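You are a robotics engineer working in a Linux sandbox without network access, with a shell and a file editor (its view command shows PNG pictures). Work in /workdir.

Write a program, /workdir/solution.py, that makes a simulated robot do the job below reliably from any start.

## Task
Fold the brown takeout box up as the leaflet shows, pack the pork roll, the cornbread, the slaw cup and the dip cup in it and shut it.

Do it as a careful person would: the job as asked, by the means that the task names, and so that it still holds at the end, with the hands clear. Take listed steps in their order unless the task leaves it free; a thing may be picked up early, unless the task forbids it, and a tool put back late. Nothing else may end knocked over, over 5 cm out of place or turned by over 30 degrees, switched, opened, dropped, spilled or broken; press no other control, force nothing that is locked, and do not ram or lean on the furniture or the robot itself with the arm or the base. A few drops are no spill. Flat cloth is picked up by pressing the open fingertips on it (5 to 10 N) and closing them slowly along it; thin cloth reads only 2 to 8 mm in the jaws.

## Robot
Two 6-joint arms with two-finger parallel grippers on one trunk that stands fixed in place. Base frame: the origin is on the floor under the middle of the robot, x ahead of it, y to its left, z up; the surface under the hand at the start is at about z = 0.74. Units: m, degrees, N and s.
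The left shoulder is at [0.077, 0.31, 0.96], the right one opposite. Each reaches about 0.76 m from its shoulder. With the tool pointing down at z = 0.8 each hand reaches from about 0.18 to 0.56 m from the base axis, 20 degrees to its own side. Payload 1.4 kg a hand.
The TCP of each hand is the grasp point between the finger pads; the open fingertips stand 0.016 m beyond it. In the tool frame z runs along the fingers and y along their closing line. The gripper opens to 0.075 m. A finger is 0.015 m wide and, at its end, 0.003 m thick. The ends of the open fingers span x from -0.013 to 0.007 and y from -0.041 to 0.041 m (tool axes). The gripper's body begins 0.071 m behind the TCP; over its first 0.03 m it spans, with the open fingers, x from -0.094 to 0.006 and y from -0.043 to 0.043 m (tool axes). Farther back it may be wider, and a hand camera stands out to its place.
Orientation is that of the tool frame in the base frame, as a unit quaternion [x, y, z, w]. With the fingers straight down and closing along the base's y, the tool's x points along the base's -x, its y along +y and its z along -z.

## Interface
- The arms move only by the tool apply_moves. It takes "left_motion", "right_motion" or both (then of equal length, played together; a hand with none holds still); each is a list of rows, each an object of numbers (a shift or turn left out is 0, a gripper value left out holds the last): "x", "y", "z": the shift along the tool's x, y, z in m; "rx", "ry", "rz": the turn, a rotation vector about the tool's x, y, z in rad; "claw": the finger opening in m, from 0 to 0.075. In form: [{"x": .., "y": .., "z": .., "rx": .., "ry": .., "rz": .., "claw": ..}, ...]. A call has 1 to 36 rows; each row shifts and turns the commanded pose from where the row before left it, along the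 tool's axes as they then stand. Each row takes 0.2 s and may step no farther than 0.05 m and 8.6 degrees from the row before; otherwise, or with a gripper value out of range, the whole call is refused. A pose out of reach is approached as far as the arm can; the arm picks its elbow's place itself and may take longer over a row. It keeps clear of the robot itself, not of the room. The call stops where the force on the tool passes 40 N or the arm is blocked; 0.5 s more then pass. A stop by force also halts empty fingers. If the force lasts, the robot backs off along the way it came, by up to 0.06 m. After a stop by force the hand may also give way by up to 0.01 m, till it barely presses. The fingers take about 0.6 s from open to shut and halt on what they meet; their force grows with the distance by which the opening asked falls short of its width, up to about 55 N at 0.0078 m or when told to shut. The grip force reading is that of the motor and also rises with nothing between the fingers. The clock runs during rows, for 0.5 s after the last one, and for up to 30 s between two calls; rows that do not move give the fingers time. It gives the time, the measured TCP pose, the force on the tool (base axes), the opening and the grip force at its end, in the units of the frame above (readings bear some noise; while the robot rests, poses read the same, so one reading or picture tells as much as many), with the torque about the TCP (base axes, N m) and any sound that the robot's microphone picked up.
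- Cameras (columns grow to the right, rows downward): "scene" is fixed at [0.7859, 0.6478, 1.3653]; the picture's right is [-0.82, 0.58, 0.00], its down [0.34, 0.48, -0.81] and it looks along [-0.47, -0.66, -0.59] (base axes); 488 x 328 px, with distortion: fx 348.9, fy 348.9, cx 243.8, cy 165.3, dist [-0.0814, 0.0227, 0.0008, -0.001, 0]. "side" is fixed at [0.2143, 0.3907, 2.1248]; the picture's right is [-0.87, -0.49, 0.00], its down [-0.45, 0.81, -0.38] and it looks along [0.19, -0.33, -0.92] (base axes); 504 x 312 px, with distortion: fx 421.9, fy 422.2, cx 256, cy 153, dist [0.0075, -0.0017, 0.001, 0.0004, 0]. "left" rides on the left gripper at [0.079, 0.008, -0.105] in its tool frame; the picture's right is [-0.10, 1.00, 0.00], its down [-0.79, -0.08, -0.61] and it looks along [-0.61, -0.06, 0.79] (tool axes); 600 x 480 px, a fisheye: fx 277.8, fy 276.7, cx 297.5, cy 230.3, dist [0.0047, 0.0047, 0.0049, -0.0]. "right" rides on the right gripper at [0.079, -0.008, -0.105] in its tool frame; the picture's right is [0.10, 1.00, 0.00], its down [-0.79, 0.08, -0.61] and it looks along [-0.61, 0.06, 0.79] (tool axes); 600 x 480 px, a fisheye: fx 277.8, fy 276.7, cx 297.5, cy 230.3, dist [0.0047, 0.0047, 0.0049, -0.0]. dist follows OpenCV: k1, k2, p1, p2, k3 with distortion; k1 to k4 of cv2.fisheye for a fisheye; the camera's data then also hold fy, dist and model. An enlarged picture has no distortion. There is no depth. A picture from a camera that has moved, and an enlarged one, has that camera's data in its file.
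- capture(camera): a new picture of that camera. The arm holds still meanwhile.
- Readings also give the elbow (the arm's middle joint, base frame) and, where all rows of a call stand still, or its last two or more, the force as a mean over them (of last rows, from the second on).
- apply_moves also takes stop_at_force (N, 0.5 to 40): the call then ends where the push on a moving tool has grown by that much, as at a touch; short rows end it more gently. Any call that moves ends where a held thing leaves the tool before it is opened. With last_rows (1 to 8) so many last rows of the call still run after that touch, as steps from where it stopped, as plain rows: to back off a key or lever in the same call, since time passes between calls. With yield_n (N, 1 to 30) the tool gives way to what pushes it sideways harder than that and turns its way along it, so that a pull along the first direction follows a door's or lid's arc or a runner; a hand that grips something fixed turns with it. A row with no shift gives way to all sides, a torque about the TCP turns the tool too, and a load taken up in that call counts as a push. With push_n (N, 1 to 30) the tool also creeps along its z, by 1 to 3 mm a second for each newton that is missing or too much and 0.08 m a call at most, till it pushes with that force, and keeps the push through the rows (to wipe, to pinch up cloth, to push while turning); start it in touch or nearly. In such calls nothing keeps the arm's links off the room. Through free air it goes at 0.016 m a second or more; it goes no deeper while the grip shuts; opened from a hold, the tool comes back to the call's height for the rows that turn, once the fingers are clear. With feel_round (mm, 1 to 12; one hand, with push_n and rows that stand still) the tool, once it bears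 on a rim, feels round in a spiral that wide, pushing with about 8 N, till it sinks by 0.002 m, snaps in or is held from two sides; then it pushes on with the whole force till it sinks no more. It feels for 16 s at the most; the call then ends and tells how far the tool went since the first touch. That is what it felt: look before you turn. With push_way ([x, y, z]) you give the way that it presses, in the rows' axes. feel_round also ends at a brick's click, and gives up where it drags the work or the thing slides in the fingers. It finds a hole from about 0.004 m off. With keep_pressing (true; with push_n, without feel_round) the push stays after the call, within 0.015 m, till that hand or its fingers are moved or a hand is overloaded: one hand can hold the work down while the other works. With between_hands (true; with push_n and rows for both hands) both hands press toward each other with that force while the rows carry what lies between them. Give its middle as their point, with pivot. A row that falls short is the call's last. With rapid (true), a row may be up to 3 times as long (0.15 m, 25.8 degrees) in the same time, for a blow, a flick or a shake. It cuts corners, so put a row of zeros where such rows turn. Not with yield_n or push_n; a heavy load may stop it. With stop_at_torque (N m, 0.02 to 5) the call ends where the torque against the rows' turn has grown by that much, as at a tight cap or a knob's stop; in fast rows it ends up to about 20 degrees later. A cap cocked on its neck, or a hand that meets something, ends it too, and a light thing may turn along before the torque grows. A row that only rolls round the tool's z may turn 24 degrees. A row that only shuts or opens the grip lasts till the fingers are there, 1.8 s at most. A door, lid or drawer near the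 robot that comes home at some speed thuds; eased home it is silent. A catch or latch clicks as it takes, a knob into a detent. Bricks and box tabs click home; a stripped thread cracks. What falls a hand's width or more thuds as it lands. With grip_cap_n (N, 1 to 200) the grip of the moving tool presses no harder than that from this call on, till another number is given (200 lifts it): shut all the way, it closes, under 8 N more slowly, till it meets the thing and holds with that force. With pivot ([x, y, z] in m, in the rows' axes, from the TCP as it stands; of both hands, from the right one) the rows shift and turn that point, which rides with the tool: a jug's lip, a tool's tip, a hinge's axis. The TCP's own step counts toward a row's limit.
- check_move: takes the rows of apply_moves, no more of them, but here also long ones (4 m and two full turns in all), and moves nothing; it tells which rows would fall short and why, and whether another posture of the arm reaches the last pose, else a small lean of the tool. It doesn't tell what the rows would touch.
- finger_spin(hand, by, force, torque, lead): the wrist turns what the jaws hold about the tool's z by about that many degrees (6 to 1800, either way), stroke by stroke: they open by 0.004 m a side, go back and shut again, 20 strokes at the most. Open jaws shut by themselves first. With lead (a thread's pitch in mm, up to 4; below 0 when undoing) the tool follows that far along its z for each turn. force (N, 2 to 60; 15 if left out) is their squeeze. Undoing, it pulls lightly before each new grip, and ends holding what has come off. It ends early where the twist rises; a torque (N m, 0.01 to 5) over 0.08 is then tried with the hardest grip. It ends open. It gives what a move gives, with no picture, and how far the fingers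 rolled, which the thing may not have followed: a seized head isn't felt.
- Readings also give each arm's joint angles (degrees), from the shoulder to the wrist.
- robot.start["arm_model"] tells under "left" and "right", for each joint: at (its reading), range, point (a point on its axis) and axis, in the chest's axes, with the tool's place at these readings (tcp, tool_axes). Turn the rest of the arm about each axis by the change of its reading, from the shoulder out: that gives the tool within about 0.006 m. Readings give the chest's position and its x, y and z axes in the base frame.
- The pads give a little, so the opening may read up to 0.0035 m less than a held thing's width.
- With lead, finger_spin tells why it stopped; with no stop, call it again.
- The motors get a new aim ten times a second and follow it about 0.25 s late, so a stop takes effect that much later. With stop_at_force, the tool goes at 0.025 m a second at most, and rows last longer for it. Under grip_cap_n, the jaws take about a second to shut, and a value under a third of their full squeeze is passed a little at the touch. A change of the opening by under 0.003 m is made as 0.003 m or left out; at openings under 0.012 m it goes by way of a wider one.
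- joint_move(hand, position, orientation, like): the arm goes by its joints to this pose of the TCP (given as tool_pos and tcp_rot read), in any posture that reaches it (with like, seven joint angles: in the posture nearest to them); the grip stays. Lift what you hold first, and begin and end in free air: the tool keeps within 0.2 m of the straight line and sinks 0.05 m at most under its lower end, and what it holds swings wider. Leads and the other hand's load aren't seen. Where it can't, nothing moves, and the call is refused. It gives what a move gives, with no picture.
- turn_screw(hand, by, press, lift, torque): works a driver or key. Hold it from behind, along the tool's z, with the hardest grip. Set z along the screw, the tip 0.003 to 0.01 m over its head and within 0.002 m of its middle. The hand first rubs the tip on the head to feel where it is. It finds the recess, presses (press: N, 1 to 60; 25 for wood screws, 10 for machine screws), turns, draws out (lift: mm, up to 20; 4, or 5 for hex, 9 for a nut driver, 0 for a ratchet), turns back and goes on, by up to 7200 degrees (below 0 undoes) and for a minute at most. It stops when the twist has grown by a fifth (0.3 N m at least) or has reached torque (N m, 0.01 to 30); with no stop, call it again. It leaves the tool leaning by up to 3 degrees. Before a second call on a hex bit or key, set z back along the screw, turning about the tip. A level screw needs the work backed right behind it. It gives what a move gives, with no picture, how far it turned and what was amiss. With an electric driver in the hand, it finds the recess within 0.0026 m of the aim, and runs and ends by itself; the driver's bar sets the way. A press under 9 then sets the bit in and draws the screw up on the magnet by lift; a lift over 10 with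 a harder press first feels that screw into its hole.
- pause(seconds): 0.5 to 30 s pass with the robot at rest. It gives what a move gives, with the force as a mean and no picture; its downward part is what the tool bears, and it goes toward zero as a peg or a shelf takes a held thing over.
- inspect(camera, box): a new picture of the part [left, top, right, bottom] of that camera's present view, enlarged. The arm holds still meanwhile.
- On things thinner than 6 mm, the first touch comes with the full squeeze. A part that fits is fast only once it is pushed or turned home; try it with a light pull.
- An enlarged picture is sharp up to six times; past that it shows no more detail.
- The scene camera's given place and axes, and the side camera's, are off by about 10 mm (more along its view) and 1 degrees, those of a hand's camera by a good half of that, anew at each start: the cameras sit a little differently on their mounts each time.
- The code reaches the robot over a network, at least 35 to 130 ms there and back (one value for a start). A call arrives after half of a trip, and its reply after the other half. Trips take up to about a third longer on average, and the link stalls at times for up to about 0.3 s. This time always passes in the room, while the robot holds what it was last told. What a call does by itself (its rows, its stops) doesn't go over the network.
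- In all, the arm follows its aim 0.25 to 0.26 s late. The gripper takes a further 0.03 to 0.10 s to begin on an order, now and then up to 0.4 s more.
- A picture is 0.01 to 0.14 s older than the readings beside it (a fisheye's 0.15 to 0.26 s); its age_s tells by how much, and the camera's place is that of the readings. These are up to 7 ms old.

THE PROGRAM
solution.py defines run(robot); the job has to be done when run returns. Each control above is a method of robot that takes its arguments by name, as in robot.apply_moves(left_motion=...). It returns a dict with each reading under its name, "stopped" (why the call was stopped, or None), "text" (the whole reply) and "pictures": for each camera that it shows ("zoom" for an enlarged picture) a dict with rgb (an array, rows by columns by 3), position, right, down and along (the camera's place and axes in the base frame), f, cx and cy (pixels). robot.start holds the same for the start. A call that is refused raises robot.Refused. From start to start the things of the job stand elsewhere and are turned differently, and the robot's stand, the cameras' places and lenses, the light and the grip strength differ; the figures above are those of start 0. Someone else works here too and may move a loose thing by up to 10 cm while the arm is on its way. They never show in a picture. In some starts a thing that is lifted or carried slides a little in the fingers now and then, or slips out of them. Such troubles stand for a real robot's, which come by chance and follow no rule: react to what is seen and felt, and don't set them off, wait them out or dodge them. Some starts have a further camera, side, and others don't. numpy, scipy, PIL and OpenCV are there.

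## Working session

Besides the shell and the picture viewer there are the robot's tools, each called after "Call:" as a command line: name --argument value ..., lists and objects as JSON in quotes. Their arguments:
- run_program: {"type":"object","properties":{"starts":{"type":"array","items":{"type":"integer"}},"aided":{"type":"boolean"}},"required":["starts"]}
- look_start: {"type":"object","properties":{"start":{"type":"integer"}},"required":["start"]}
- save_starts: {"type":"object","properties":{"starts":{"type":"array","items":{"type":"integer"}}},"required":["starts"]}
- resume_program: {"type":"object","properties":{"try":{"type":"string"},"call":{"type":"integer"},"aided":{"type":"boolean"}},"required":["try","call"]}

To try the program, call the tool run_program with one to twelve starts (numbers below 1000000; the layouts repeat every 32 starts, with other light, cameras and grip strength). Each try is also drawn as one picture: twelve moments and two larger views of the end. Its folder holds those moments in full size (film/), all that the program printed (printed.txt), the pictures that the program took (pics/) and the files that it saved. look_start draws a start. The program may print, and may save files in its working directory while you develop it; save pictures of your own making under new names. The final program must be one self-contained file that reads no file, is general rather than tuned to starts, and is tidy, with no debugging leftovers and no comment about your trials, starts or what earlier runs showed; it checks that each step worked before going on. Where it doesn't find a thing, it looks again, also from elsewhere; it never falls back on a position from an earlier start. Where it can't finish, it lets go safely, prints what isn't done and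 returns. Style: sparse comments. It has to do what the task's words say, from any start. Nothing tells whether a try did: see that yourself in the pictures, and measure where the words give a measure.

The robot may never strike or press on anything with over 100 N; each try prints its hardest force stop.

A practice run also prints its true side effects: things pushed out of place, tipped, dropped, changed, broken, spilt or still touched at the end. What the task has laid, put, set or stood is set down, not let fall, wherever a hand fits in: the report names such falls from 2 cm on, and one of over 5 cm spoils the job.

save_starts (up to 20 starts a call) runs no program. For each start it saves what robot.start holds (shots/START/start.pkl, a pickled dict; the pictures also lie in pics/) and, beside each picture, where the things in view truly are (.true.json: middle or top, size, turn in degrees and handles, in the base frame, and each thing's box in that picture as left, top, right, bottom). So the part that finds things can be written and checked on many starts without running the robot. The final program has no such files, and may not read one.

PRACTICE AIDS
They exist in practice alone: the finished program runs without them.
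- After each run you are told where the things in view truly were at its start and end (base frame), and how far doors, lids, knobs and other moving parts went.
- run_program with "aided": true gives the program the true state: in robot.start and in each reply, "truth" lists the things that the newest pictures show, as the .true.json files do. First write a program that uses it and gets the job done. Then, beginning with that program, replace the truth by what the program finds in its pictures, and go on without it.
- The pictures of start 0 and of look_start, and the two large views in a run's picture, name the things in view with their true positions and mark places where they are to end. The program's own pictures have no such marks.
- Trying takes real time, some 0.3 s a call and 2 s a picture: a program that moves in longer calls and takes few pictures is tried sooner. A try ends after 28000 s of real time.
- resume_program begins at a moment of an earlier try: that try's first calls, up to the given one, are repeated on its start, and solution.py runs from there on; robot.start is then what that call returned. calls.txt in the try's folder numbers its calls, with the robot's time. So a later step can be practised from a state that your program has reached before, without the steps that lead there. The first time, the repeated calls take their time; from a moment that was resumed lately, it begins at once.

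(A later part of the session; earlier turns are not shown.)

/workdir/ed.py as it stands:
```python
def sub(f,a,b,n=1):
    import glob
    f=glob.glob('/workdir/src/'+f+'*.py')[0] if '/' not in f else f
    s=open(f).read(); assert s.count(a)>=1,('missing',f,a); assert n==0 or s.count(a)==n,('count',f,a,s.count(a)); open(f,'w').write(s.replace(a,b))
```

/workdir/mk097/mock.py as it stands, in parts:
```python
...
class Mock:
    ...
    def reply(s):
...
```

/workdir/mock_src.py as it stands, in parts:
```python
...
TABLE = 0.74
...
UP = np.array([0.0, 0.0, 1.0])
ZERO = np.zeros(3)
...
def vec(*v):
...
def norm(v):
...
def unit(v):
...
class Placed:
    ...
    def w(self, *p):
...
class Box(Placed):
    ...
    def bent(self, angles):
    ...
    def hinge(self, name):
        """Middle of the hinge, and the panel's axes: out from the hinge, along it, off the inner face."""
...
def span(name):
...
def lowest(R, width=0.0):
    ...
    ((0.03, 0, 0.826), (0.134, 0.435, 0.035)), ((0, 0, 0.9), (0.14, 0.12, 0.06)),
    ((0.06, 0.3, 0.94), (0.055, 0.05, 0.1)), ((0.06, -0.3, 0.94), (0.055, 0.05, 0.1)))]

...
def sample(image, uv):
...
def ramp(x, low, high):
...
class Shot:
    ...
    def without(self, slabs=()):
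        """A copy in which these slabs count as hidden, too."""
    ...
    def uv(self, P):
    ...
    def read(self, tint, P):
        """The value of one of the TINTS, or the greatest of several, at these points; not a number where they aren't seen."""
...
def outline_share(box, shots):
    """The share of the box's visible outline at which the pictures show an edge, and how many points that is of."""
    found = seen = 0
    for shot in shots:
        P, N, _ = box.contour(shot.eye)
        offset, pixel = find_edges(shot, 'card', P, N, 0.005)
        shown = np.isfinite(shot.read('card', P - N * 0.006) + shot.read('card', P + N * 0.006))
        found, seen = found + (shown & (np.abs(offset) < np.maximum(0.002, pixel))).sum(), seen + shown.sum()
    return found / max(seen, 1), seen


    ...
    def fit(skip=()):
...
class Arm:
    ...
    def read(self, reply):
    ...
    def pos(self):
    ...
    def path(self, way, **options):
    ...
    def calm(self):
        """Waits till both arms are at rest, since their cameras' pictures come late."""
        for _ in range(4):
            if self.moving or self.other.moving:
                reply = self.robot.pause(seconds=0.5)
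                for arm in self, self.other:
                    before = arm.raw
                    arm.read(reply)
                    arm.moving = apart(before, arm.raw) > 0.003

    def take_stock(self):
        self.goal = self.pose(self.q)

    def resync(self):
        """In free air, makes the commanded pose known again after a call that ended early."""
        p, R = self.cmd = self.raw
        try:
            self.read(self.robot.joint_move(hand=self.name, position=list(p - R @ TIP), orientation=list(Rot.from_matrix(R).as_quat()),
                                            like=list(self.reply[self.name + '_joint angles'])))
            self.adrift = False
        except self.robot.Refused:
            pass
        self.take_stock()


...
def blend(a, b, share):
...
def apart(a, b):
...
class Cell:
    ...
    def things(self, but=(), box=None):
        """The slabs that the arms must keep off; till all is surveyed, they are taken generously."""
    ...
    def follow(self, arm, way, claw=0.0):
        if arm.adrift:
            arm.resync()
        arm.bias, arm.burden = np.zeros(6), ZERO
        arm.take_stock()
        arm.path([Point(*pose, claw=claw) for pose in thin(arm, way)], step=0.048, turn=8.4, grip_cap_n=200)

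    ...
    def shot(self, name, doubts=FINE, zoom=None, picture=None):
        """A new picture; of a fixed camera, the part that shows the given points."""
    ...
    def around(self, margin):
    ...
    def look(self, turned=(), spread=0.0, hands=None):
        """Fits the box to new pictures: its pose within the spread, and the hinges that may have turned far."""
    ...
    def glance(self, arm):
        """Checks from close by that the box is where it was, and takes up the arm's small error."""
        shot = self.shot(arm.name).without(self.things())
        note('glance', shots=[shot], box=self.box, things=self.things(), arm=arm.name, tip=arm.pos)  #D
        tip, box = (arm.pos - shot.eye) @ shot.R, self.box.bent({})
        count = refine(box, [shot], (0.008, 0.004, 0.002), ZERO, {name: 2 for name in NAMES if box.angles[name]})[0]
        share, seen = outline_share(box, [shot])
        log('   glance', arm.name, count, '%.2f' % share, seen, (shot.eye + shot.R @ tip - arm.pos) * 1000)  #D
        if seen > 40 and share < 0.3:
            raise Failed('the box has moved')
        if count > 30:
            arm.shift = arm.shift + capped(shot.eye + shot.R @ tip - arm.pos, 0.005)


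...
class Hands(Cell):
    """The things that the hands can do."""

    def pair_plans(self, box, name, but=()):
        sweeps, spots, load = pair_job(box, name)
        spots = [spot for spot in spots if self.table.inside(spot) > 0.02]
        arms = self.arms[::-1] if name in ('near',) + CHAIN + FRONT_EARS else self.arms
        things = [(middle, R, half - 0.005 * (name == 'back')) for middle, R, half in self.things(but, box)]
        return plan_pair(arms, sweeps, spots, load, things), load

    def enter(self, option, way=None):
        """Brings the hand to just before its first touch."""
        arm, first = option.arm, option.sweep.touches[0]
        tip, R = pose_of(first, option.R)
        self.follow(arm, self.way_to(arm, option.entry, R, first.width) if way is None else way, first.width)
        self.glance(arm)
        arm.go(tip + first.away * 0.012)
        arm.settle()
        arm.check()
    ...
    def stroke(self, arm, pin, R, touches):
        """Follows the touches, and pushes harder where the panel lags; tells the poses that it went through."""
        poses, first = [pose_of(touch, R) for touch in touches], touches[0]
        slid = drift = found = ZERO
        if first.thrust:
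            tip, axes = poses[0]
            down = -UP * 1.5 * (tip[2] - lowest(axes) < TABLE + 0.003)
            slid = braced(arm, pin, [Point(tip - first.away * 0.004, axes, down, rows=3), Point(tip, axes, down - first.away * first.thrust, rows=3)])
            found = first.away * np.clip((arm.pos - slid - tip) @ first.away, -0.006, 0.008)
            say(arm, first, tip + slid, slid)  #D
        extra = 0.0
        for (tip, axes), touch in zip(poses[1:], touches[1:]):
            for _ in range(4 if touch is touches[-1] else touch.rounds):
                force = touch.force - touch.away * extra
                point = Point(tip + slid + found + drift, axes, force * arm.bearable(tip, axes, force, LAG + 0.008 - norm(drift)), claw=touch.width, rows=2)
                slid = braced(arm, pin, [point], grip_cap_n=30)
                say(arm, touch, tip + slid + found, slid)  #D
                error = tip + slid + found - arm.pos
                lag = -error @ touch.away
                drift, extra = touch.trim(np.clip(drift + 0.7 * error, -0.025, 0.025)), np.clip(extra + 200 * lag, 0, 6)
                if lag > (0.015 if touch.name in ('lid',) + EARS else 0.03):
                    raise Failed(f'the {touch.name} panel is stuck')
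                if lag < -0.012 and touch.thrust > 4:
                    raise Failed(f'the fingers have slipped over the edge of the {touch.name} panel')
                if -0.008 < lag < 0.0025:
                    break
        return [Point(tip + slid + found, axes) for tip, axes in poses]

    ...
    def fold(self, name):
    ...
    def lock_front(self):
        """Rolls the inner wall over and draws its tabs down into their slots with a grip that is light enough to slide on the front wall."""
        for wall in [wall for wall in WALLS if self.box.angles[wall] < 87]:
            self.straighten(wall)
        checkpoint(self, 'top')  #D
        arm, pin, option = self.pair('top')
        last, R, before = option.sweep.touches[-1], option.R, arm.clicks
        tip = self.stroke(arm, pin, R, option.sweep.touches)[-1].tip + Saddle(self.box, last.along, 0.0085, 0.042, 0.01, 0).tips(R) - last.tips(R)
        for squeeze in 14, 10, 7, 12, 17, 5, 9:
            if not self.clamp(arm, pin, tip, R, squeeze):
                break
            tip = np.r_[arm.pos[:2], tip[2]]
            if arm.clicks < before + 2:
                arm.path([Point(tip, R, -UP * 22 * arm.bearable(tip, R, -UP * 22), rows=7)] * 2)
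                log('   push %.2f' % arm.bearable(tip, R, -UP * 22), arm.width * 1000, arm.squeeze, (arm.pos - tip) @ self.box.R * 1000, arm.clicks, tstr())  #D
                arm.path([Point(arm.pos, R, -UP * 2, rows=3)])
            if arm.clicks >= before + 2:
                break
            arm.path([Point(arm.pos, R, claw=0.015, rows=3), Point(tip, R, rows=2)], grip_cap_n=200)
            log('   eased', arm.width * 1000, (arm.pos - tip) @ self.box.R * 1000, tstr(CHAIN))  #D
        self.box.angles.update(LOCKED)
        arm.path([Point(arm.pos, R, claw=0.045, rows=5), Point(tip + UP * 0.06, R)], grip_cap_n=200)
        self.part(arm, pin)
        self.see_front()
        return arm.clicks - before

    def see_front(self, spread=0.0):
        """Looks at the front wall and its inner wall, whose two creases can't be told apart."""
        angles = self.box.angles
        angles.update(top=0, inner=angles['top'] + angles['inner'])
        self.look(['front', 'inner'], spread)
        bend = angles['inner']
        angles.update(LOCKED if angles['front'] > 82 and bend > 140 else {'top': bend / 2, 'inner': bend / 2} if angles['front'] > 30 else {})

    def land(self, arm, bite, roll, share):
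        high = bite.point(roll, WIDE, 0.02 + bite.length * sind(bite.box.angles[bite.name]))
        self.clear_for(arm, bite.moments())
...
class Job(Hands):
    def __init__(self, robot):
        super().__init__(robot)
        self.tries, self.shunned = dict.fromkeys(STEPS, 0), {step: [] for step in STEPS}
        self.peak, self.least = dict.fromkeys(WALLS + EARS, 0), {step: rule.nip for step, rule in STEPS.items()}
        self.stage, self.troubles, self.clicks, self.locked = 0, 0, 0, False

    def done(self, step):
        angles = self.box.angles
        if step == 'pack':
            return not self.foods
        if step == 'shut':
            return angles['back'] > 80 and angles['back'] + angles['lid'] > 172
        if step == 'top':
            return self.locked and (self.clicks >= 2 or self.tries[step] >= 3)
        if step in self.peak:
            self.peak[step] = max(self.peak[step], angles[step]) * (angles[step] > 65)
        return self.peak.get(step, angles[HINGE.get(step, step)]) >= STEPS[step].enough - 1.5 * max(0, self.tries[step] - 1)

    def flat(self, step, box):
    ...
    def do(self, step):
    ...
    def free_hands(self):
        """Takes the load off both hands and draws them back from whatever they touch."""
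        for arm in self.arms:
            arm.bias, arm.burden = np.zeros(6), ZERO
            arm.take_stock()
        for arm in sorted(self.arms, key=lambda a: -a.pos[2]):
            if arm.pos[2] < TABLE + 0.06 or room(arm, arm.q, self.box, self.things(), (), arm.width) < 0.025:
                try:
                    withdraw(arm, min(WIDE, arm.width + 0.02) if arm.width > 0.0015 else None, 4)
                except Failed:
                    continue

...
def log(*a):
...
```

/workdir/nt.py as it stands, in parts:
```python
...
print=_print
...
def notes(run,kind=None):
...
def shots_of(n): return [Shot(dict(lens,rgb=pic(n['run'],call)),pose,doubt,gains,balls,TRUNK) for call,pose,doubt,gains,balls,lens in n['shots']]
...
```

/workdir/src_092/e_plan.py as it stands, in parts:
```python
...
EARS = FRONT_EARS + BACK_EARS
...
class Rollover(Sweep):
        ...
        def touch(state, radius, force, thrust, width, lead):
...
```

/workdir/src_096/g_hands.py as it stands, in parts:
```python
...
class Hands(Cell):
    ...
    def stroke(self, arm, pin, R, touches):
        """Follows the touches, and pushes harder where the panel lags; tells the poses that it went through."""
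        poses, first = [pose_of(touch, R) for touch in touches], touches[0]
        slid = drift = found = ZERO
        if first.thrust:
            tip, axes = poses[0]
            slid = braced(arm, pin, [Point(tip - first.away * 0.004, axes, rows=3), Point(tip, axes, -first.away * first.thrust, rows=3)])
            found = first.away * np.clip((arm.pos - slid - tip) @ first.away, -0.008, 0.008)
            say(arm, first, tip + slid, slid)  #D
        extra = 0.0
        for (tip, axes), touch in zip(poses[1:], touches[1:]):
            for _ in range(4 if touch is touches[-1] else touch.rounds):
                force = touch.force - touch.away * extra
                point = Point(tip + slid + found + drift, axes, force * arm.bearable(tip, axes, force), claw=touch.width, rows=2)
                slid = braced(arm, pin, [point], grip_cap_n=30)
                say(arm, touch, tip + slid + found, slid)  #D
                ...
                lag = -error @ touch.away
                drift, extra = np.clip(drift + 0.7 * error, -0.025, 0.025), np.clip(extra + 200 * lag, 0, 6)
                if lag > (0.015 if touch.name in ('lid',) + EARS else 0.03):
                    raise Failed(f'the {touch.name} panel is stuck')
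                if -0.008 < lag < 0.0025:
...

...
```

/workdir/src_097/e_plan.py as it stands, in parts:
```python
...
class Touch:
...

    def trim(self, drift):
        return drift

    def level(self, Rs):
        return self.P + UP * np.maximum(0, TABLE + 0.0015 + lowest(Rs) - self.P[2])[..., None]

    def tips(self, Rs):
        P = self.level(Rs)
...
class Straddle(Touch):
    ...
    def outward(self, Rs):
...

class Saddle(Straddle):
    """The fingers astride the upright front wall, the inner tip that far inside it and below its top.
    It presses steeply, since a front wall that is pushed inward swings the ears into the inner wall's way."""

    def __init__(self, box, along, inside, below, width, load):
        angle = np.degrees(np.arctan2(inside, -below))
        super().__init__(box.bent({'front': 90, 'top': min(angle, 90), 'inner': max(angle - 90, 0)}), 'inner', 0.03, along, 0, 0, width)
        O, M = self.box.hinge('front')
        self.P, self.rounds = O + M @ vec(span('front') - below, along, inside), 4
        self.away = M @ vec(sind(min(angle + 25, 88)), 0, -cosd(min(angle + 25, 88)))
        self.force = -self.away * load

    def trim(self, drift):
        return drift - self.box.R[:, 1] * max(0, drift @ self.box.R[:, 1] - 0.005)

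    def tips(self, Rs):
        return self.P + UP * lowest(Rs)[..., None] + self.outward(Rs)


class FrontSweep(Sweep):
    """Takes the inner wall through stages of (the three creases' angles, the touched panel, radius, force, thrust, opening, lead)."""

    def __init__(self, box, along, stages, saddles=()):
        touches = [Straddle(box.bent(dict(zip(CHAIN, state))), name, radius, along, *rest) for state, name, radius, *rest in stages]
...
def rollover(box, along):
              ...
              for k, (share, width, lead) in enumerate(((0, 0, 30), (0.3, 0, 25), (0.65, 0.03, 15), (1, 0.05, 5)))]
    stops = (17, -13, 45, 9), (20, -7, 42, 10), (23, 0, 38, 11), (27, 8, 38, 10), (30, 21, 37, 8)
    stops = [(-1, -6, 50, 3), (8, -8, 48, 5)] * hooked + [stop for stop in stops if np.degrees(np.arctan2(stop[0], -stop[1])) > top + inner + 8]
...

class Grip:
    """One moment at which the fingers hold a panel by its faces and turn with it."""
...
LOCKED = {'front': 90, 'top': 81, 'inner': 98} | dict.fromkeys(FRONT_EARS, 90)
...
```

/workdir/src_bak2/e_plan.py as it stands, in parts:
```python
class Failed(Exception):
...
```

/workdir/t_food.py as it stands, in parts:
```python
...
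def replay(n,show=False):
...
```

```bash
cd /workdir && cat > /tmp/e1.py <<'EOF'
from ed import sub
# rollover
sub('e','''    def trim(self, drift):
        return drift

''','''    def trim(self, drift):
        return drift

    def stuck(self, error):
        return -error @ self.away > (0.015 if self.name in ('lid',) + EARS else 0.03)

''')
a=open('src/e_plan.py').read()
i=a.index('class Saddle'); j=a.index('class FrontSweep')
a=a[:i]+'''class Saddle(Straddle):
    """The fingers astride the upright front wall, the inner tip that far inside it and below its top; it pushes inward and presses down.
    It pushes little once the top crease has given, since a front wall that leans inward swings the ears into the inner wall's way."""

    def __init__(self, box, along, inside, below, width, push, press):
        angle = np.degrees(np.arctan2(inside, -below))
        super().__init__(box.bent({'front': 90, 'top': min(angle, 90), 'inner': max(angle - 90, 0)}), 'inner', 0.03, along, 0, 0, width)
        O, M = self.box.hinge('front')
        self.P, self.rounds = O + M @ vec(span('front') - below, along, inside), 4
        self.force, self.inward = M @ vec(-press, 0, push), M[:, 2]
        self.away, self.barred = -unit(self.force), self.inward if press > 4 * push else -UP * (push > press)

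    def trim(self, drift):
        return drift - self.barred * max(0, drift @ self.barred - 0.005)

    def stuck(self, error):
        return super().stuck(error) or error @ self.inward > 0.024

    def tips(self, Rs):
        return self.P + UP * lowest(Rs)[..., None] + self.outward(Rs)


'''+a[j:]
i=a.index('    stops = (17, -13, 45, 9)'); j=a.index('class Grip:')
a=a[:i]+'''    stops = [(18, -13, 45, 7, 5)] * (not hooked) + [(21, -7, 42, 4.5, 9), (23, 0, 40, 0.4, 10), (30, -3, 46, 4, 2), (33, 8, 46, 0.2, 6), (32, 21, 41, 0.3, 8)]
    stops = [stop for stop in stops if np.degrees(np.arctan2(stop[0], -stop[1])) > top + inner + 8]
    stops = [(-1, -8, 50, 2, 0), (8, -13, 50, 2, 0), (19, -11, 46, 3, 2)] * hooked + stops + [(31, 33, 37, 0.2, 7), (31, 43, 37, 0.2, 5)]
    return FrontSweep(box, along, stages, [Saddle(box, along, *vec(*stop[:3]) / 1000, *stop[3:]) for stop in stops])


'''+a[j:]
open('src/e_plan.py','w').write(a)
sub('g','''        for (tip, axes), touch in zip(poses[1:], touches[1:]):
            for _ in range(4 if touch is touches[-1] else touch.rounds):
                force = touch.force - touch.away * extra
''','''        for (tip, axes), touch, before in zip(poses[1:], touches[1:], touches):
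            extra *= max(0, touch.away @ before.away) ** 2
            for _ in range(4 if touch is touches[-1] else touch.rounds):
                drift, force = touch.trim(drift), touch.force - touch.away * extra
''')
sub('g','''touch.trim(np.clip(drift + 0.7 * error, -0.025, 0.025)), np.clip(extra + 200 * lag, 0, 6)
                if lag > (0.015 if touch.name in ('lid',) + EARS else 0.03):''','''np.clip(drift + 0.7 * error, -0.025, 0.025), np.clip(extra + 200 * lag, 0, 6)
                if touch.stuck(error):''')
sub('g','''        last, R, before = option.sweep.touches[-1], option.R, arm.clicks
''','''        last, R = option.sweep.touches[-1], option.R
''')
sub('g','Saddle(self.box, last.along, 0.0085, 0.042, 0.01, 0)','Saddle(self.box, last.along, 0.0085, 0.042, 0.01, 0, 1)')
sub('g','if arm.clicks < before + 2:','if self.clicks < 2:')
sub('g','if arm.clicks >= before + 2:','if self.clicks >= 2:')
sub('g','''        self.see_front()
        return arm.clicks - before
''','''        if self.clicks >= 2:
            self.look()
        else:
            self.see_front()
''')
sub('g','''if angles['front'] > 30 else {})
''','''if angles['front'] > 30 else {})
        for arm in self.arms:
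            arm.clicks *= self.locked
''')
sub('g','''    """The things that the hands can do."""
''','''    """The things that the hands can do."""

    @property
    def locked(self):
        return self.box.angles['top'] == LOCKED['top']

    @property
    def clicks(self):
        return sum(arm.clicks for arm in self.arms)
''')
sub('h','''        self.stage, self.troubles, self.clicks, self.locked = 0, 0, 0, False''','''        self.stage, self.troubles = 0, 0''')
sub('h','''        if step == 'top':
            self.clicks += self.lock_front()
            self.locked = self.box.angles['top'] == LOCKED['top']
        else:
            {'pack': self.pack, 'back': self.lift_lid, 'shut': self.shut}.get(step, lambda: self.fold(step))()
''','''        {'top': self.lock_front, 'pack': self.pack, 'back': self.lift_lid, 'shut': self.shut}.get(step, lambda: self.fold(step))()
''')
# commands after a stop
sub('d','''            arm.read(reply)
        for arm in arms:
            a, b = poses[arm][last - 1:last + 1]
            arm.cmd, arm.moving, arm.watched = arm.raw if reply['stopped'] else b, True, None
            if arm.name in short and not reply['stopped']:
                arm.cmd = blend(a, b, max(0, 1 - short[arm.name][1] / (norm(b[0] - a[0]) + 1e-6)))
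            arm.adrift |= bool(reply['stopped']) or arm.name in short
            arm.overloads += 'passed its limit' in (reply['stopped'] or '')
''','''            arm.read(reply)
            if reply['stopped']:
                arm.cmd, arm.adrift = arm.raw, True
        for arm in arms:
            a, b = poses[arm][last - 1:last + 1]
            arm.moving, arm.watched = True, None
            if reply['stopped']:
                arm.overloads += 'passed its limit' in reply['stopped']
            elif arm.name in short:
                arm.cmd, arm.adrift = blend(a, b, max(0, 1 - short[arm.name][1] / (norm(b[0] - a[0]) + 1e-6))), True
            else:
                arm.cmd = b
''')
sub('d','''"""In free air, makes the commanded pose known again after a call that ended early."""''','''"""Makes the commanded pose known again after a call that ended early."""''')
sub('f','''        if arm.adrift:
            arm.resync()''','''        if arm.adrift or apart(arm.cmd, arm.raw) > 0.035:
            arm.resync()''')
sub('h','''        for arm in self.arms:
            arm.bias, arm.burden = np.zeros(6), ZERO
            arm.take_stock()
        for arm in sorted(self.arms, key=lambda a: -a.pos[2]):
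''','''        arms = sorted(self.arms, key=lambda a: -a.pos[2])
        for arm in arms:
            arm.bias, arm.burden = np.zeros(6), ZERO
            arm.resync()
        for arm in arms:
''')
# glance
sub('c','''        shown = np.isfinite(shot.read('card', P - N * 0.006) + shot.read('card', P + N * 0.006))''','''        shown = (shot.read('light', P - N * 0.006) > np.log(130)) & np.isfinite(shot.read('card', P + N * 0.006))''')
sub('c','''"""The share of the box's visible outline at which''','''"""The share of the box's visible and lit outline at which''')
sub('f','''        if seen > 40 and share < 0.3:
            raise Failed('the box has moved')
''','''        if seen > 40 and share < 0.3:
            shots = [self.shot(name, zoom=self.around(0.02)).without(self.things()) for name in self.fixed]
            if outline_share(self.box, shots)[0] < 0.6:
                raise Failed('the box has moved')
''')
sub('b','''    ((0.06, 0.3, 0.94), (0.055, 0.05, 0.1)), ((0.06, -0.3, 0.94), (0.055, 0.05, 0.1)))]''','''    ((0.06, 0.3, 0.94), (0.055, 0.05, 0.1)), ((0.06, -0.3, 0.94), (0.055, 0.05, 0.1)), ((0, 0, 1.25), (0.09, 0.09, 0.3)))]''')
EOF
PYTHONPATH=. python3 /tmp/e1.py && python3 t_pk2.py 2>&1 | cut -c1-230 | tail -22; python3 t_grip.py 2>&1 | cut -c1-170 | tail -50
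```

```text
/workdir/t_pk2.py:8: RuntimeWarning: Mean of empty slice
  print('   ',['%s %.1f: %.2f/%d'%(tint,w,np.nanmean(sh.read(tint,P)),np.isfinite(sh.read(tint,P)).sum()) for tint,P,w in t.marks(sh.eye,0.005)], sh.gains if hasattr(sh,'gains') else sh.args[3], sample(sh.rgb,sh.uv(t.w(0.024,0.009
097_start11 513 (np.float64(0.408718429625872), np.float64(195.20000000099992)) [683.2 195.5 153.4]
    ['card 1.2: 0.47/36', 'card -0.8: 0.00/36', 'paper 0.8: 1.00/12', 'card -0.8: 0.00/12'] [1. 1. 1.] [[172.7 170.4 164.9]]
    ['card 1.2: 0.20/36', 'card -0.8: 0.00/36', 'paper 0.8: 1.00/12', 'card -0.8: 0.00/12'] [0.9 1.  1.1] [[238.4 245.4 238.6]]
    ['card 1.2: nan/0', 'card -0.8: nan/0', 'paper 0.8: 1.00/4', 'card -0.8: 0.00/4'] [1. 1. 1.] [[214.2 219.1 220.2]]
    ['card 1.2: nan/0', 'card -0.8: 0.00/3', 'paper 0.8: 1.00/2', 'card -0.8: 0.00/2'] [0.9 1.  1.1] [[123.3 123.4 124.1]]
097_start11 627 (np.float64(0.3326515565829611), np.float64(364.80000000100006)) [687.6 191.5 151.6]
    ['card 1.2: 0.48/36', 'card -0.8: 0.00/36', 'paper 0.8: 1.00/12', 'card -0.8: 0.00/12'] [1. 1. 1.] [[204.1 206.1 180.7]]
    ['card 1.2: 0.17/36', 'card -0.8: 0.00/36', 'paper 0.8: 1.00/12', 'card -0.8: 0.00/12'] [0.9 1.  1.1] [[240.6 254.8 213.3]]
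    ['card 1.2: 0.21/36', 'card -0.8: 0.00/36', 'paper 0.8: 1.00/12', 'card -0.8: 0.00/12'] [1. 1. 1.] [[243.8 245.8 216.4]]
    ['card 1.2: 0.33/36', 'card -0.8: 0.00/36', 'paper 0.8: 1.00/12', 'card -0.8: 0.00/12'] [0.9 1.  1.1] [[239.4 252.  242.2]]
097_start22 677 (np.float64(0.9065991283842737), np.float64(200.800000001)) [299.7 -99.8 -32.2]
    ['card 1.2: 0.91/30', 'card -0.8: 0.18/28', 'paper 0.8: 0.97/8', 'card -0.8: 0.00/8'] [1. 1. 1.] [[242.8 227.8 187. ]]
    ['card 1.2: 0.97/11', 'card -0.8: 0.10/15', 'paper 0.8: 1.00/7', 'card -0.8: 0.00/7'] [1. 1. 1.] [[173.7 168.6 154. ]]
    ['card 1.2: 0.99/36', 'card -0.8: 0.00/36', 'paper 0.8: 1.00/12', 'card -0.8: 0.00/12'] [1. 1. 1.] [[182.5 177.  160.9]]
097_start27 888 (np.float64(0.9260987415303699), np.float64(162.800000001)) [358.6 -30.  -45.2]
    ['card 1.2: 0.99/21', 'card -0.8: 0.21/25', 'paper 0.8: 0.90/11', 'card -0.8: 0.01/11'] [1. 1. 1.] [[237.3 216.2 148.4]]
    ['card 1.2: nan/0', 'card -0.8: 0.00/3', 'paper 0.8: 0.80/4', 'card -0.8: 0.00/4'] [1. 1. 1.] [[103.9 104.  104.3]]
    ['card 1.2: 1.00/36', 'card -0.8: 0.00/36', 'paper 0.8: 1.00/12', 'card -0.8: 0.00/12'] [0.9 1.  1.1] [[190.2 181.  154.9]]
corn 097_start23 [3.4 0. 10.4] [0.4 0. -0.9] 45.3/2.4 z757t0 e-3 | 45.3/2.8 z768t1 e-11 | 45.3/2.7 z780t1 e0 | 45.3/ z758t1 e-2
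corn 097_start26 [0. 0. 10.2] [0. 0. -1.] 43.6/4.4 z757t0 e-3 | 43.6/4.2 z774t0 e-5 | 43.6/5.1 z779t0 e-1 | 43.6/ z757t0 e-3
corn 097_start27 [2. 0.6 16.9] [0.5 0.2 -0.9] 46.8/2.9 z758t3 e-5 | 42.3/5.9 z761t9 e-10 | 42.3/5.5 z819t10 e-7 | 42.1/ z762t9 e8
corn 097_start27 [2.4 -0.6 17.4] [0.6 -0.1 -0.8] 47.6/3.2 z758t3 e-3 | 43.5/4.4 z763t10 e-9 | 43.5/4.1 z765t10 e-7 | 43.5/ z760t10 e6
corn 097_start27 [3.9 0. 11. ] [0.5 0. -0.9] 43.8/4.1 z757t0 e2 | 43.8/4.2 z762t2 e-13 | 43.8/4.4 z776t0 e1 | 43.8/ z757t1 e1
corn 097_start27 [3.9 0. 11. ] [0.5 0. -0.9] 44.6/13.8 z757t0 e-7 | 41.7/6.6 z772t0 e-11 | 41.7/6.7 z775t0 e-8 | 41.7/ z759t1 e-5
corn 097_start30 [0. 0. 10.2] [0. 0. -1.] 43.2/5.3 z757t0 e-2 | 43.3/4.8 z829t0 e-5 | 43.3/4.7 z779t0 e-0 | 43.3/ z757t0 e-2
corn 097_start30 [0. 0. 10.2] [0. 0. -1.] 45.4/2.5 z757t0 e-2 | 45.4/3.0 z775t1 e-3 | 45.4/3.1 z777t1 e-2 | 45.4/ z757t0 e-2
corn 097_start8 [0. 4.6 12.5] [0. 0.7 -0.7] 45.4/2.4 z757t0 e4 | 45.4/3.1 z758t1 e-14 | 45.4/2.9 z772t0 e-1 | 45.4/ z757t0 e3
corn 097_start8 [2.7 0. 10.2] [0.3 0. -1. ] 45.4/3.1 z757t0 e-1 | 45.4/2.9 z772t1 e-5 | 45.4/3.3 z774t1 e-4 | 45.5/ z757t0 e-2
pork 087_start10 [2.7 -0.5 17.9] [0.7 -0.1 -0.7] 44.5/3.0 z761t7 e-1 | 44.1/4.3 z767t9 e-8 | 44.1/4.5 z783t10 e7 | 44.1/ z763t10 e6
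pork 087_start17 [2.1 0. 11.4] [0.2 0. -1. ] 45.1/3.3 z759t0 e1 | 45.1/3.4 z768t1 e-9 | 45.1/3.3 z771t1 e-6 | 45.1/ z759t0 e0
pork 088_start10 [3. -0.5 18.3] [0.7 -0.1 -0.7] 44.5/4.0 z762t10 e-5 | 44.5/4.2 z769t9 e-15 | 44.5/3.9 z789t11 e3 | 44.5/ z762t10 e-4
pork 088_start12 [4.1 0. 11.4] [0.4 0. -0.9] 45.1/3.3 z759t0 e-2 | 45.1/3.3 z767t1 e-12 | 44.8/3.7 z779t1 e-1 | 44.8/ z759t0 e-1
pork 088_start17 [2.1 0. 11.4] [0.2 0. -1. ] 45.4/2.7 z759t0 e-4 | 45.4/3.0 z770t1 e-12 | 45.4/2.7 z776t0 e-5 | 44.5/ z759t0 e-4
pork 095_start1 [1. 0. 11.4] [0.1 0. -1. ] 44.5/4.2 z759t0 e-5 | 44.5/3.7 z774t1 e-9 | 44.5/3.4 z777t1 e-6 | 44.5/ z759t0 e-4
pork 095_start17 [2.1 0. 11.4] [0.2 0. -1. ] 43.1/6.8 z759t0 e-5 | 42.8/5.2 z772t1 e-10 | 42.8/5.2 z774t0 e-8 | 42.8/ z759t0 e-4
pork 096_start1 [0. 0. 11.4] [0. 0. -1.] 44.2/3.5 z759t0 e-3 | 44.2/3.5 z770t1 e-11 | 44.2/3.0 z773t1 e-6 | 44.2/ z759t0 e-1
pork 096_start1 [1. 0. 11.4] [0.1 0. -1. ] 45.8/3.1 z759t0 e-0 | 41.7/5.7 z762t1 e-7 | 41.7/6.3 z763t1 e-6 | 41.7/ z759t0 e8
pork 096_start10 [-2.1 0. 11.4] [-0.2 0. -1. ] 40.7/4.5 z759t0 e-2 | 40.7/5.1 z780t0 e-0 | 40.7/4.6 z781t0 e1 | 40.7/ z759t0 e-2
pork 096_start10 [2.7 -0.5 17.9] [0.7 -0.1 -0.7] 46.6/5.1 z759t2 e4 | 40.7/7.0 z764t10 e0 | 40.7/6.7 z771t10 e5 | 40.7/ z762t9 e13
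pork 096_start10 [3.2 0.8 24.2] [0.8 0.2 -0.6] 45.1/5.2 z762t11 e2 | 41.4/5.2 z766t20 e-8 | 41.4/4.9 z770t20 e-2 | 38.8/ z765t22 e5
pork 096_start12 [2.1 0. 11.4] [0.2 0. -1. ] 44.1/4.2 z759t0 e-6 | 44.1/4.0 z770t1 e-14 | 44.1/4.0 z778t1 e-6 | 44.1/ z763t0 e-5
pork 096_start17 [2.1 0. 11.4] [0.2 0. -1. ] 44.8/3.1 z759t0 e-1 | 44.5/2.9 z766t1 e-13 | 44.5/3.4 z778t0 e-3 | 44.8/ z759t0 e-2
pork 096_start17 [2.1 0. 11.4] [0.2 0. -1. ] 45.4/3.3 z759t0 e-3 | 45.4/3.4 z768t0 e-12 | 45.4/3.1 z771t0 e-9 | 45.4/ z759t0 e-2
pork 096_start19 [0. 0. 11.4] [0. 0. -1.] 43.1/5.0 z759t0 e-2 | 43.0/5.5 z773t1 e-7 | 43.0/5.3 z779t1 e-1 | 43.1/ z759t0 e-1
pork 096_start2 [5.5 0. 11.5] [0.6 0. -0.8] 45.5/2.7 z759t0 e1 | 45.5/2.5 z780t1 e3 | 45.5/2.6 z780t2 e4 | 45.5/ z759t1 e2
pork 096_start21 [-4.1 0. 11.4] [-0.4 0. -0.9] 43.3/5.1 z759t0 e-4 | 43.3/5.1 z776t0 e-5 | 43.3/5.1 z779t1 e-4 | 43.3/ z763t0 e-4
pork 096_start5 [4.1 0. 11.4] [0.4 0. -0.9] 44.5/3.7 z759t0 e-2 | 44.5/4.0 z780t0 e-0 | 44.5/3.3 z779t1 e-0 | 44.5/ z762t0 e-0
pork 096_start9 [0. 0. 11.4] [0. 0. -1.] 43.3/4.8 z759t0 e-2 | 43.3/5.2 z779t0 e-1 | 43.3/4.5 z786t1 e4 | 43.3/ z762t0 e-3
pork 097_start11 [-0.7 -1.1 14.5] [-0.1 -0.2 -1. ] 44.4/5.5 z760t3 e7 | 43.7/4.3 z822t11 e2 | 43.7/4.1 z772t10 e6 | 43.9/ z760t4 e12
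pork 097_start11 [2.4 0.6 17.4] [0.6 0.1 -0.8] 44.9/3.4 z762t8 e0 | 44.9/4.0 z773t10 e-6 | 44.9/3.2 z788t10 e8 | 44.9/ z766t11 e6
pork 097_start11 [3. -0.9 23.8] [0.7 -0.2 -0.6] 47.0/3.6 z760t6 e4 | LEFT | LEFT
pork 097_start11 [3. -0.9 23.8] [0.7 -0.2 -0.6] 49.7/2.7 z760t4 e-0 | LEFT | LEFT
pork 097_start14 [5.5 0. 11.5] [0.6 0. -0.8] 43.5/4.4 z759t0 e-2 | 43.5/4.8 z777t0 e-3 | 43.5/4.8 z781t1 e1 | 43.5/ z759t0 e-2
pork 097_start2 [3.1 0. 11.4] [0.3 0. -1. ] 43.9/4.7 z759t0 e0 | 43.6/3.9 z781t0 e3 | 43.6/4.4 z836t1 e2 | 43.6/ z762t0 e-0
pork 097_start22 [1.6 -0.9 15.7] [0.3 -0.2 -0.9] 45.3/2.4 z762t7 e-3 | 42.0/6.2 z772t10 e-8 | 42.0/5.8 z832t10 e-3 | 42.0/ z765t10 e-1
pork 097_start22 [2.4 0.6 17.4] [0.6 0.1 -0.8] 42.0/5.8 z762t10 e-5 | 42.0/5.6 z770t9 e-15 | 42.0/5.9 z781t10 e-6 | 42.0/ z764t10 e-4
pork 097_start22 [2.4 0.6 17.4] [0.6 0.1 -0.8] 47.1/2.6 z760t4 e3 | 42.5/6.2 z764t10 e1 | 42.5/6.4 z766t10 e3 | 42.7/ z760t4 e11
pork 097_start23 [0. 0. 11.4] [0. 0. -1.] 43.0/5.2 z759t0 e-1 | 43.0/5.6 z780t0 e0 | 43.0/5.8 z780t0 e0 | 43.0/ z759t0 e-1
pork 097_start23 [0. 0. 11.4] [0. 0. -1.] 43.5/4.7 z759t0 e-2 | 43.5/5.1 z776t0 e-3 | 43.5/4.7 z778t0 e-1 | 43.5/ z759t0 e-1
pork 097_start27 [-0.4 1.4 20.2] [-0.1 0.3 -0.9] 47.5/6.2 z759t3 e2 | LEFT | LEFT
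pork 097_start27 [-2. 1.2 22.4] [-0.5 0.3 -0.8] 48.3/4.7 z759t2 e1 | LEFT | 0.0/ z758t0 e15 | LEFT
pork 097_start27 [-37. 0.5 18.3] [0.7 0.1 -0.7] 48.4/3.2 z759t1 e2 | LEFT | LEFT
pork 097_start27 [0. 0. 11.4] [0. 0. -1.] 44.9/3.8 z759t0 e-0 | 44.9/3.1 z770t1 e-8 | 44.9/2.8 z779t0 e0 | 44.9/ z759t0 e-1
pork 097_start27 [1. 0. 11.4] [0.1 0. -1. ] 43.5/4.7 z759t0 e-1 | 43.5/4.4 z775t1 e-5 | 43.5/4.5 z776t0 e-4 | 43.5/ z759t0 e-2
pork 097_start27 [3.1 0. 11.4] [0.3 0. -1. ] 45.6/2.7 z759t0 e-0 | 45.6/2.6 z777t0 e-2 | 40.7/8.3 z825t0 e4 | 40.7/ z762t0 e6
pork 097_start30 [4.1 0. 11.4] [0.4 0. -0.9] 44.9/3.7 z759t0 e-1 | 44.9/3.6 z772t1 e-7 | 44.9/3.2 z782t1 e2 | 44.9/ z759t0 e-2
pork 097_start8 [-1. 0. 11.4] [-0.1 0. -1. ] 44.9/3.2 z759t0 e-1 | 44.8/3.2 z767t1 e-10 | 44.8/3.7 z774t1 e-4 | 44.9/ z759t0 e-1
141
```

```bash
cd /workdir && cat t_food.py nt.py | head -60; cat > t_lab.py <<'EOF'
from t_food import *
import glob
rows=[]
for run in sorted(glob.glob('runs/097_start*'))+sorted(glob.glob('runs/096_start*')):
    run=run[5:]; k=0
    for n in notes(run,['food']):
        if n['name']!='pork roll' or not n['found']: continue
        k+=1
        if k not in (1,3): continue
        t=n['found']
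        for sh in shots_of(n):
            sh=sh.without(n['others'])
            P=t.w([(x,y,0.038) for x in (-0.015,-0.005,0.005,0.015) for y in (-0.005,0,0.005)])
            if np.isfinite(sh.read('card',P)).sum()<10: continue
            lab=np.nanmedian(sample(sh.rgb,sh.uv(P)),0)
            P=t.w([(x,y,0.038) for x in (-0.05,-0.04,0.04,0.05) for y in (-0.01,0,0.01)])
            foil=np.nanmedian(sample(sh.rgb,sh.uv(P)),0)
            P=n['box'].w([(x,y,0.003) for x in (-0.05,0,0.05) for y in (-0.04,0,0.2,0.25)])
            ok=sh.read('card',P)>0.8
            cd=np.nanmedian(sample(sh.rgb,sh.uv(P))[ok],0) if ok.any() else ZERO*np.nan
            rows.append((*lab,*foil,*cd))
rows=np.array(rows); pickle.dump(rows,open('/tmp/lab.pkl','wb'))
print(len(rows))
for nm,c in (('label',rows[:,:3]),('foil',rows[:,3:6]),('card',rows[:,6:])):
    r,g,b=c.T; s=r+g+b+30
    for tag,v in (('g',g),('g-b',g-b),('(g-b)/s',(g-b)/s*1000),('(r-b)/s',(r-b)/s*1000),('(2g-r-b)/s',(2*g-r-b)/s*1000)):
        print(nm,tag,np.nanpercentile(v,(0,2,10,50,90,98,100)).round())
print(rows[np.argsort(rows[:,1]-rows[:,2])[:8]].round())
EOF
python3 t_lab.py 2>&1 | tail -28
```

```text
from nt import *
def replay(n,show=False):
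    shots=[x.without(n['others']) for x in shots_of(n)]
    f=find_food(n['name'],shots,n['near'],n['spread'],n['box'].slabs(),n['floor'])
    t=n['known'].get(n['name']); off=n['off'] if n['off'] is not None else n['box'].pose-n['known']['box'][:3]
    e=None
    if f and t:
        e=f.pose-vec(*(t[:2]+off[:2]),t[3]); per=f.turns()[1]; e[2]=0 if f.round else (e[2]+per/2)%per-per/2
    return f,e,shots,(t and Food(n['name'],*(t[:2]+off[:2]),t[3],n['floor']))
if __name__=='__main__':
  for run in sys.argv[1:]:
    out=[]
    for n in notes(run,['food']):
        if n['spread']<0.02: continue
        f,e,_,t=replay(n)
        out.append('%d %s%d %s %s'%(n['call'],n['name'][:3],len(n['shots']),f and '%.2f'%f.fit[0],None if e is None else np.round(e*[1000,1000,1]).astype(int)))
    print(run,' | '.join(out))
import sys, os, pickle, time, json, glob
os.environ['OMP_NUM_THREADS']='1'; os.environ['OPENBLAS_NUM_THREADS']='1'
sys.path.insert(0,'/workdir')
import build
open('/workdir/mock_src.py','w').write(build.dev()); exec(compile(build.dev(),'/workdir/mock_src.py','exec'))
from PIL import Image
from mont import mont
print=_print
QUIET=[]
def log(*a): QUIET.append(' '.join(map(str,a)))
def notes(run,kind=None):
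    f=open(f'/workdir/runs/{run}/notes.pkl','rb')
    while True:
        try: n=Un(f).load()
        except EOFError: return
        if kind is None or n['kind'] in kind: n['run']=run; yield n
import functools
@functools.cache
def picmap(run):
    calls=[int(l.split()[0]) for l in open(f'/workdir/runs/{run}/calls.txt') if 'capture' in l or 'inspect' in l]
    fs=sorted([f for f in glob.glob(f'/workdir/runs/{run}/pics/*.png') if '/000_' not in f],key=lambda f:int(os.path.basename(f).split('_')[0]))
    return dict(zip(calls[::-1],fs[::-1]))
def pic(run,call): return np.array(Image.open(picmap(run)[call]).convert('RGB'))
def crop(sh,things,P,k=3,half=110):
    im=overlay(sh,things,k); u,v=(sh.uv(P)*k).astype(int)
    return cv2.getRectSubPix(im,(2*half,2*half),(float(u),float(v)))
def shots_of(n): return [Shot(dict(lens,rgb=pic(n['run'],call)),pose,doubt,gains,balls,TRUNK) for call,pose,doubt,gains,balls,lens in n['shots']]
def overlay(shot,things,k=2):
    im=np.uint8(shot.lens['rgb']*np.where(shot.hidden.repeat(6,0).repeat(6,1)[:shot.rgb.shape[0],:shot.rgb.shape[1],None],0.6,1)); im=cv2.resize(im,None,fx=k,fy=k,interpolation=cv2.INTER_CUBIC)
    for t,col in things:
        if isinstance(t,Box): P,N,hid,_=t.edges(shot.eye); P=P[~hid]
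        elif isinstance(t,Food): P=t.w(t.corners())
        else: P=t
        for u,v in shot.uv(P): cv2.circle(im,(int((u+.5)*k),int((v+.5)*k)),1,col,-1)
    return im
Traceback (most recent call last):
  File "/workdir/t_lab.py", line 6, in <module>
    for n in notes(run,['food']):
             ~~~~~^^^^^^^^^^^^^^
  File "/workdir/nt.py", line 12, in notes
    f=open(f'/workdir/runs/{run}/notes.pkl','rb')
FileNotFoundError: [Errno 2] No such file or directory: '/workdir/runs/097_start24/notes.pkl'
```

```bash
cd /workdir && sed -i "s#    run=run\[5:\]; k=0#    run=run[5:]; k=0\n    if not os.path.exists(f'runs/{run}/notes.pkl'): continue#" t_lab.py && python3 t_lab.py 2>&1 | tail -26
```

```text
122
label g [ 55. 108. 143. 182. 210. 230. 246.]
label g-b [ 12.  32.  48.  67.  85.  92. 100.]
label (g-b)/s [ 47.  62.  85. 126. 174. 188. 197.]
label (r-b)/s [ 42.  72. 101. 163. 240. 261. 268.]
label (2g-r-b)/s [ 10.  34.  61.  93. 112. 126. 133.]
foil g [109. 126. 137. 188. 239. 251. 255.]
foil g-b [-13. -11.  -6.  -1.   3.   4.  11.]
foil (g-b)/s [-18. -14. -10.  -2.   6.   9.  26.]
foil (r-b)/s [-31. -26. -19.  -6.   6.  12.  25.]
foil (2g-r-b)/s [-13.  -9.  -3.   2.   8.  13.  28.]
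card g [121. 121. 122. 133. 145. 147. 147.]
card g-b [26. 26. 26. 30. 36. 38. 38.]
card (g-b)/s [65. 66. 66. 70. 83. 88. 89.]
card (r-b)/s [105. 106. 109. 120. 130. 133. 134.]
card (2g-r-b)/s [20. 20. 20. 23. 38. 42. 43.]
[[ 65.  55.  42. 108. 109. 110. 140. 121.  93.]
 [ 96.  80.  58. 132. 136. 140.  nan  nan  nan]
 [190. 179. 153. 144. 146. 148.  nan  nan  nan]
 [233. 221. 181. 239. 247. 249.  nan  nan  nan]
 [237. 246. 206. 219. 224. 227.  nan  nan  nan]
 [178. 171. 131. 223. 231. 238.  nan  nan  nan]
 [227. 220. 177. 229. 233. 238.  nan  nan  nan]
 [203. 200. 157. 179. 180. 179.  nan  nan  nan]]
```

```bash
cd /workdir && cat > /tmp/e2.py <<'EOF'
from ed import sub
sub('c',"""    'green': lambda""","""    'label': lambda r, g, b: ramp((2 * g - r - b) / (r + g + b + 30), 0.03, 0.055) * (r > g - 20),
    'green': lambda""")
sub('b',"'pork roll': ('card', 0.125","'pork roll': ('label', 0.125")
sub('b',"return [('card', inside, 1.2), ('card', outside, -0.8), ('paper', foil, 0.8)","return [(('card', 'label'), inside, 1.2), (('card', 'label'), outside, -0.8), ('paper', foil, 0.8)")
EOF
PYTHONPATH=. python3 /tmp/e2.py; cat > t_pk3.py <<'EOF'
from t_food import *
import glob
for run in sorted(glob.glob('runs/097_start*')):
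    run=run[5:]
    if not os.path.exists(f'runs/{run}/notes.pkl'): continue
    out=[]
    for n in notes(run,['food']):
        if n['name']!='pork roll' or n['spread']<0.02 and n['found']: continue
        f,e,_,t=replay(n)
        out.append('%d(%d%s) %s>%s %s'%(n['call'],len(n['shots']),'B'*(n['floor']>TABLE),n['found'] and '%.2f'%n['found'].fit[0],f and '%.2f'%f.fit[0],'' if e is None else '%.0f,%.0f,%.0f'%tuple(e*[1000,1000,1])))
    print(run[9:],' | '.join(out))
EOF
python3 t_pk3.py 2>&1 | cut -c1-700
```

```text
11 65(4) 0.55>0.86 -2,-1,0 | 109(1) 0.86>0.90 -1,-3,-1 | 138(1) 0.83>0.91 -1,-4,0 | 162(1) 0.95>0.97 -1,-0,-0 | 312(1) 0.92>0.96 -3,2,1 | 513(4) None>0.94 -2,0,0 | 627(4) None>0.78 -3,0,-0 | 848(4) None>0.70 -2,0,0 | 866(4) None>0.71 -2,1,-0 | 905(4) None>0.83 -1,1,-0 | 923(4) None>0.72 -2,0,-0
14 65(4) 0.79>0.82 0,-1,1 | 90(1) 0.96>0.97 -1,0,0
18 64(4) 0.83>0.83 2,-1,-2
2 65(4) 0.88>0.88 -2,-2,-0 | 675(1) 1.00>1.00 -1,2,0 | 694(3B) 0.53>0.97 1,-0,2
22 66(4) 0.92>0.92 0,0,0 | 124(1) 1.00>1.00 1,-1,-1 | 641(1) 0.60>0.82 4,-1,-0 | 660(1) 0.96>0.97 3,1,-2 | 677(3B) None>0.91 -0,1,0
23 66(4) 0.94>0.93 2,-1,-1 | 106(1) 0.99>0.99 3,2,-0 | 277(1) None>None  | 284(4) 0.97>0.94 1,-0,-1 | 291(1) 0.99>0.99 3,1,-1
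26 64(4) 0.85>0.86 5,-3,0
27 65(4) 0.82>0.88 -1,-0,-1 | 90(1) 0.99>0.99 1,1,-0 | 509(1) 1.00>1.00 1,-2,0 | 533(1) 0.88>0.91 -3,2,1 | 648(1) 0.99>1.00 -2,1,-0 | 676(1) 1.00>1.00 -0,0,0 | 871(1) 0.99>0.99 -2,-1,-1 | 888(3B) None>0.93 1,1,1
30 65(4) 0.89>0.90 -1,-1,0 | 296(1) 1.00>1.00 -2,0,0
4 66(4) 0.87>0.87 -1,0,1
8 64(4) 0.84>0.89 -2,-0,-0 | 180(1) 1.00>1.00 -1,-1,-2
```

```bash
cd /workdir && grep -n -A14 "carry.*cornbread" runs/097_start2/log.txt | cut -c1-210 | head -60; python3 t_grip.py 2>&1 | grep -v "^pork\|^corn" | cut -c1-150 | awk 'NR%3==0' | head -24
```

```text
21: carry 1.00 cornbread right [0. 0. 10.2] [0. 0. -1.] [290. 90. -27.9] 0
22- FOOD 71 cornbread err [-0.7 0.5 1.3] 0.93 79 
23- seen [-0.5 2.2 0. ] 1.2
24- shut 45.199999999999996 8.1 [-0.1 2.4 1.8] <297 56 757 -117 t0>
25- leg 43.6 4.8 [-1.8 -2.2 -4. ] <295 52 770 -117 t1>
26- leg 43.2 4.6 [-0.4 -2.9 -1.2] <294 84 774 -118 t0>
27- down 43.6 [0.1 -0.5 1.5] <293 87 757 -118 t0>
28- haul -inf None 1 [399.3 -170.1 170.5] [430. -190. 170.5]
29- drag 1.00 right
30- glance right 76 0.96 75 [-1.5 -0.1 0. ]
31- left [-3.9 1.5 1.6] <428 -189 169> 
32- fit 0.95 674
33- LOOK 101 True err [-0.6 -0.4 0.1] 
34- nip 0.87 near right top 28 [0. 0. -1.] [0. 1. 0.]
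35- glance right 64 0.97 62 [-1.3 -3. 0.6]
--
187: carry 1.00 cornbread right [0. 0. 10.2] [0. 0. -1.] [290. 105. -27.9] -0
188- FOOD 315 cornbread err [-0.7 1. 0.7] 0.93 79 
189- seen [-0.3 -2.1 0. ] 0.6
190- shut 43.9 3.7 [0.3 -1.9 -1.9] <292 84 757 -117 t0>
191- leg 43.9 4.0 [0.2 -3.5 -5.8] <292 83 772 -117 t1>
192- leg 43.9 4.2 [2.2 -1.5 0.8] <297 101 780 -118 t0>
193- down 43.9 [1. 1. -1.9] <295 103 757 -118 t0>
194- haul 1.00 right 1 [363.4 -188.2 180.7] [430. -110. 156.2]
195- glance right 79 0.73 104 [-1. -1.2 0.1]
196- wall near 2.6 21.1 <363 -190 180> near=88 nbe=-32 nfe=-32 far=77 ffe=88
197- left [1.5 -0.3 0.3] <433 -113 156> near=87 nbe=-32 nfe=-32 far=77 ffe=88
198- fit 0.91 803
199- LOOK 344 True err [-0.3 -0.4 -0.3] near=87/87 nbe=-32/-32 nfe=-32/-32 far=77/? fbe=-14/-14 ffe=91/88 
200- pair 0.87 near front ear left z [-0. 0.2 -1. ] x [0.1 1. 0.2] pin [50. 50.] [0.1 -0.2 -1. ]
201- glance right 131 0.93 136 [-1. -1.9 0.4]
--
262: carry 0.96 cornbread left [0. 0. 10.2] [0. 0. -1.] [380. 285. -27.9] 0
263- FOOD 463 cornbread err None None not there
264- FOOD 470 cornbread err [-0.5 -2.9 1. ] 0.79 310 
265: carry 0.96 cornbread left [0. 0. 10.2] [0. 0. -1.] [380. 285. -27.9] -1
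266- FOOD 475 cornbread err [-3.7 -0.6 -0.4] 0.93 77 
267- seen [-3.2 2.3 0. ] -1.4
268- shut 43.9 4.5 [-1.8 -0.5 -0.3] <245 152 757 -118 t0>
269- leg 43.9 3.9 [2.2 -2.4 0.2] <248 150 833 -118 t0>
270- leg 43.9 4.8 [1.5 -1.8 -1.5] <388 282 776 -118 t0>
271- down 43.9 [0.3 0.3 -0.7] <387 284 757 -119 t0>
272- haul 1.00 right 1 [463.7 -108.9 163.8] [370. -130. 180.2]
273- glance right 85 0.88 100 [2.1 -1.2 -1.6]
274- wall near 2.6 21.2 <464 -109 164> near=81 nbe=87 nfe=90 far=77 fbe=83 ffe=88
275- left [-0.8 -1.8 0.2] <368 -132 180> near=82 nbe=87 nfe=90 far=77 fbe=83 ffe=88
276- fit 0.96 583
277- LOOK 506 True err [-0.3 -1.3 -0.3] near=82/? nbe=86/87 nfe=89/90 far=78/? fbe=83/83 ffe=91/? 
278- nip 0.88 inner left top 40 [0. -0.4 -0.9] [0. 0.9 -0.4]
279- glance left 31 0.80 35 [0.8 -2.3 0.5]
--
372: carry 0.69 cornbread left [-0.7 1.2 15.7] [-0.2 0.3 -0.9] [449.5 33.9 171.9] -70
373- FOOD 700 cornbread err [-4.2 -0.1 0.6] 0.93 79 
374- seen [1.1 1.9 0. ] -0.5
375- shut 48.800000000000004 3.1 [-2. -0.2 -1.3] <387 285 757 -120 t0>
376- leg 43.6 4.2 [-0.6 1. -1.9] <386 288 760 -119 t7>
377- !! 706 apply_moves stopped in row 10 (left hand): the held thing left the tool; the commanded pose is now the measured one
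378-PRINT Trouble at the step "pack": the left arm was held up (stopped in row 10 (left hand): the held thing left the tool; the commanded pose is now the measured one)
379- !! 707 joint_move 
380- fit 0.93 671
```

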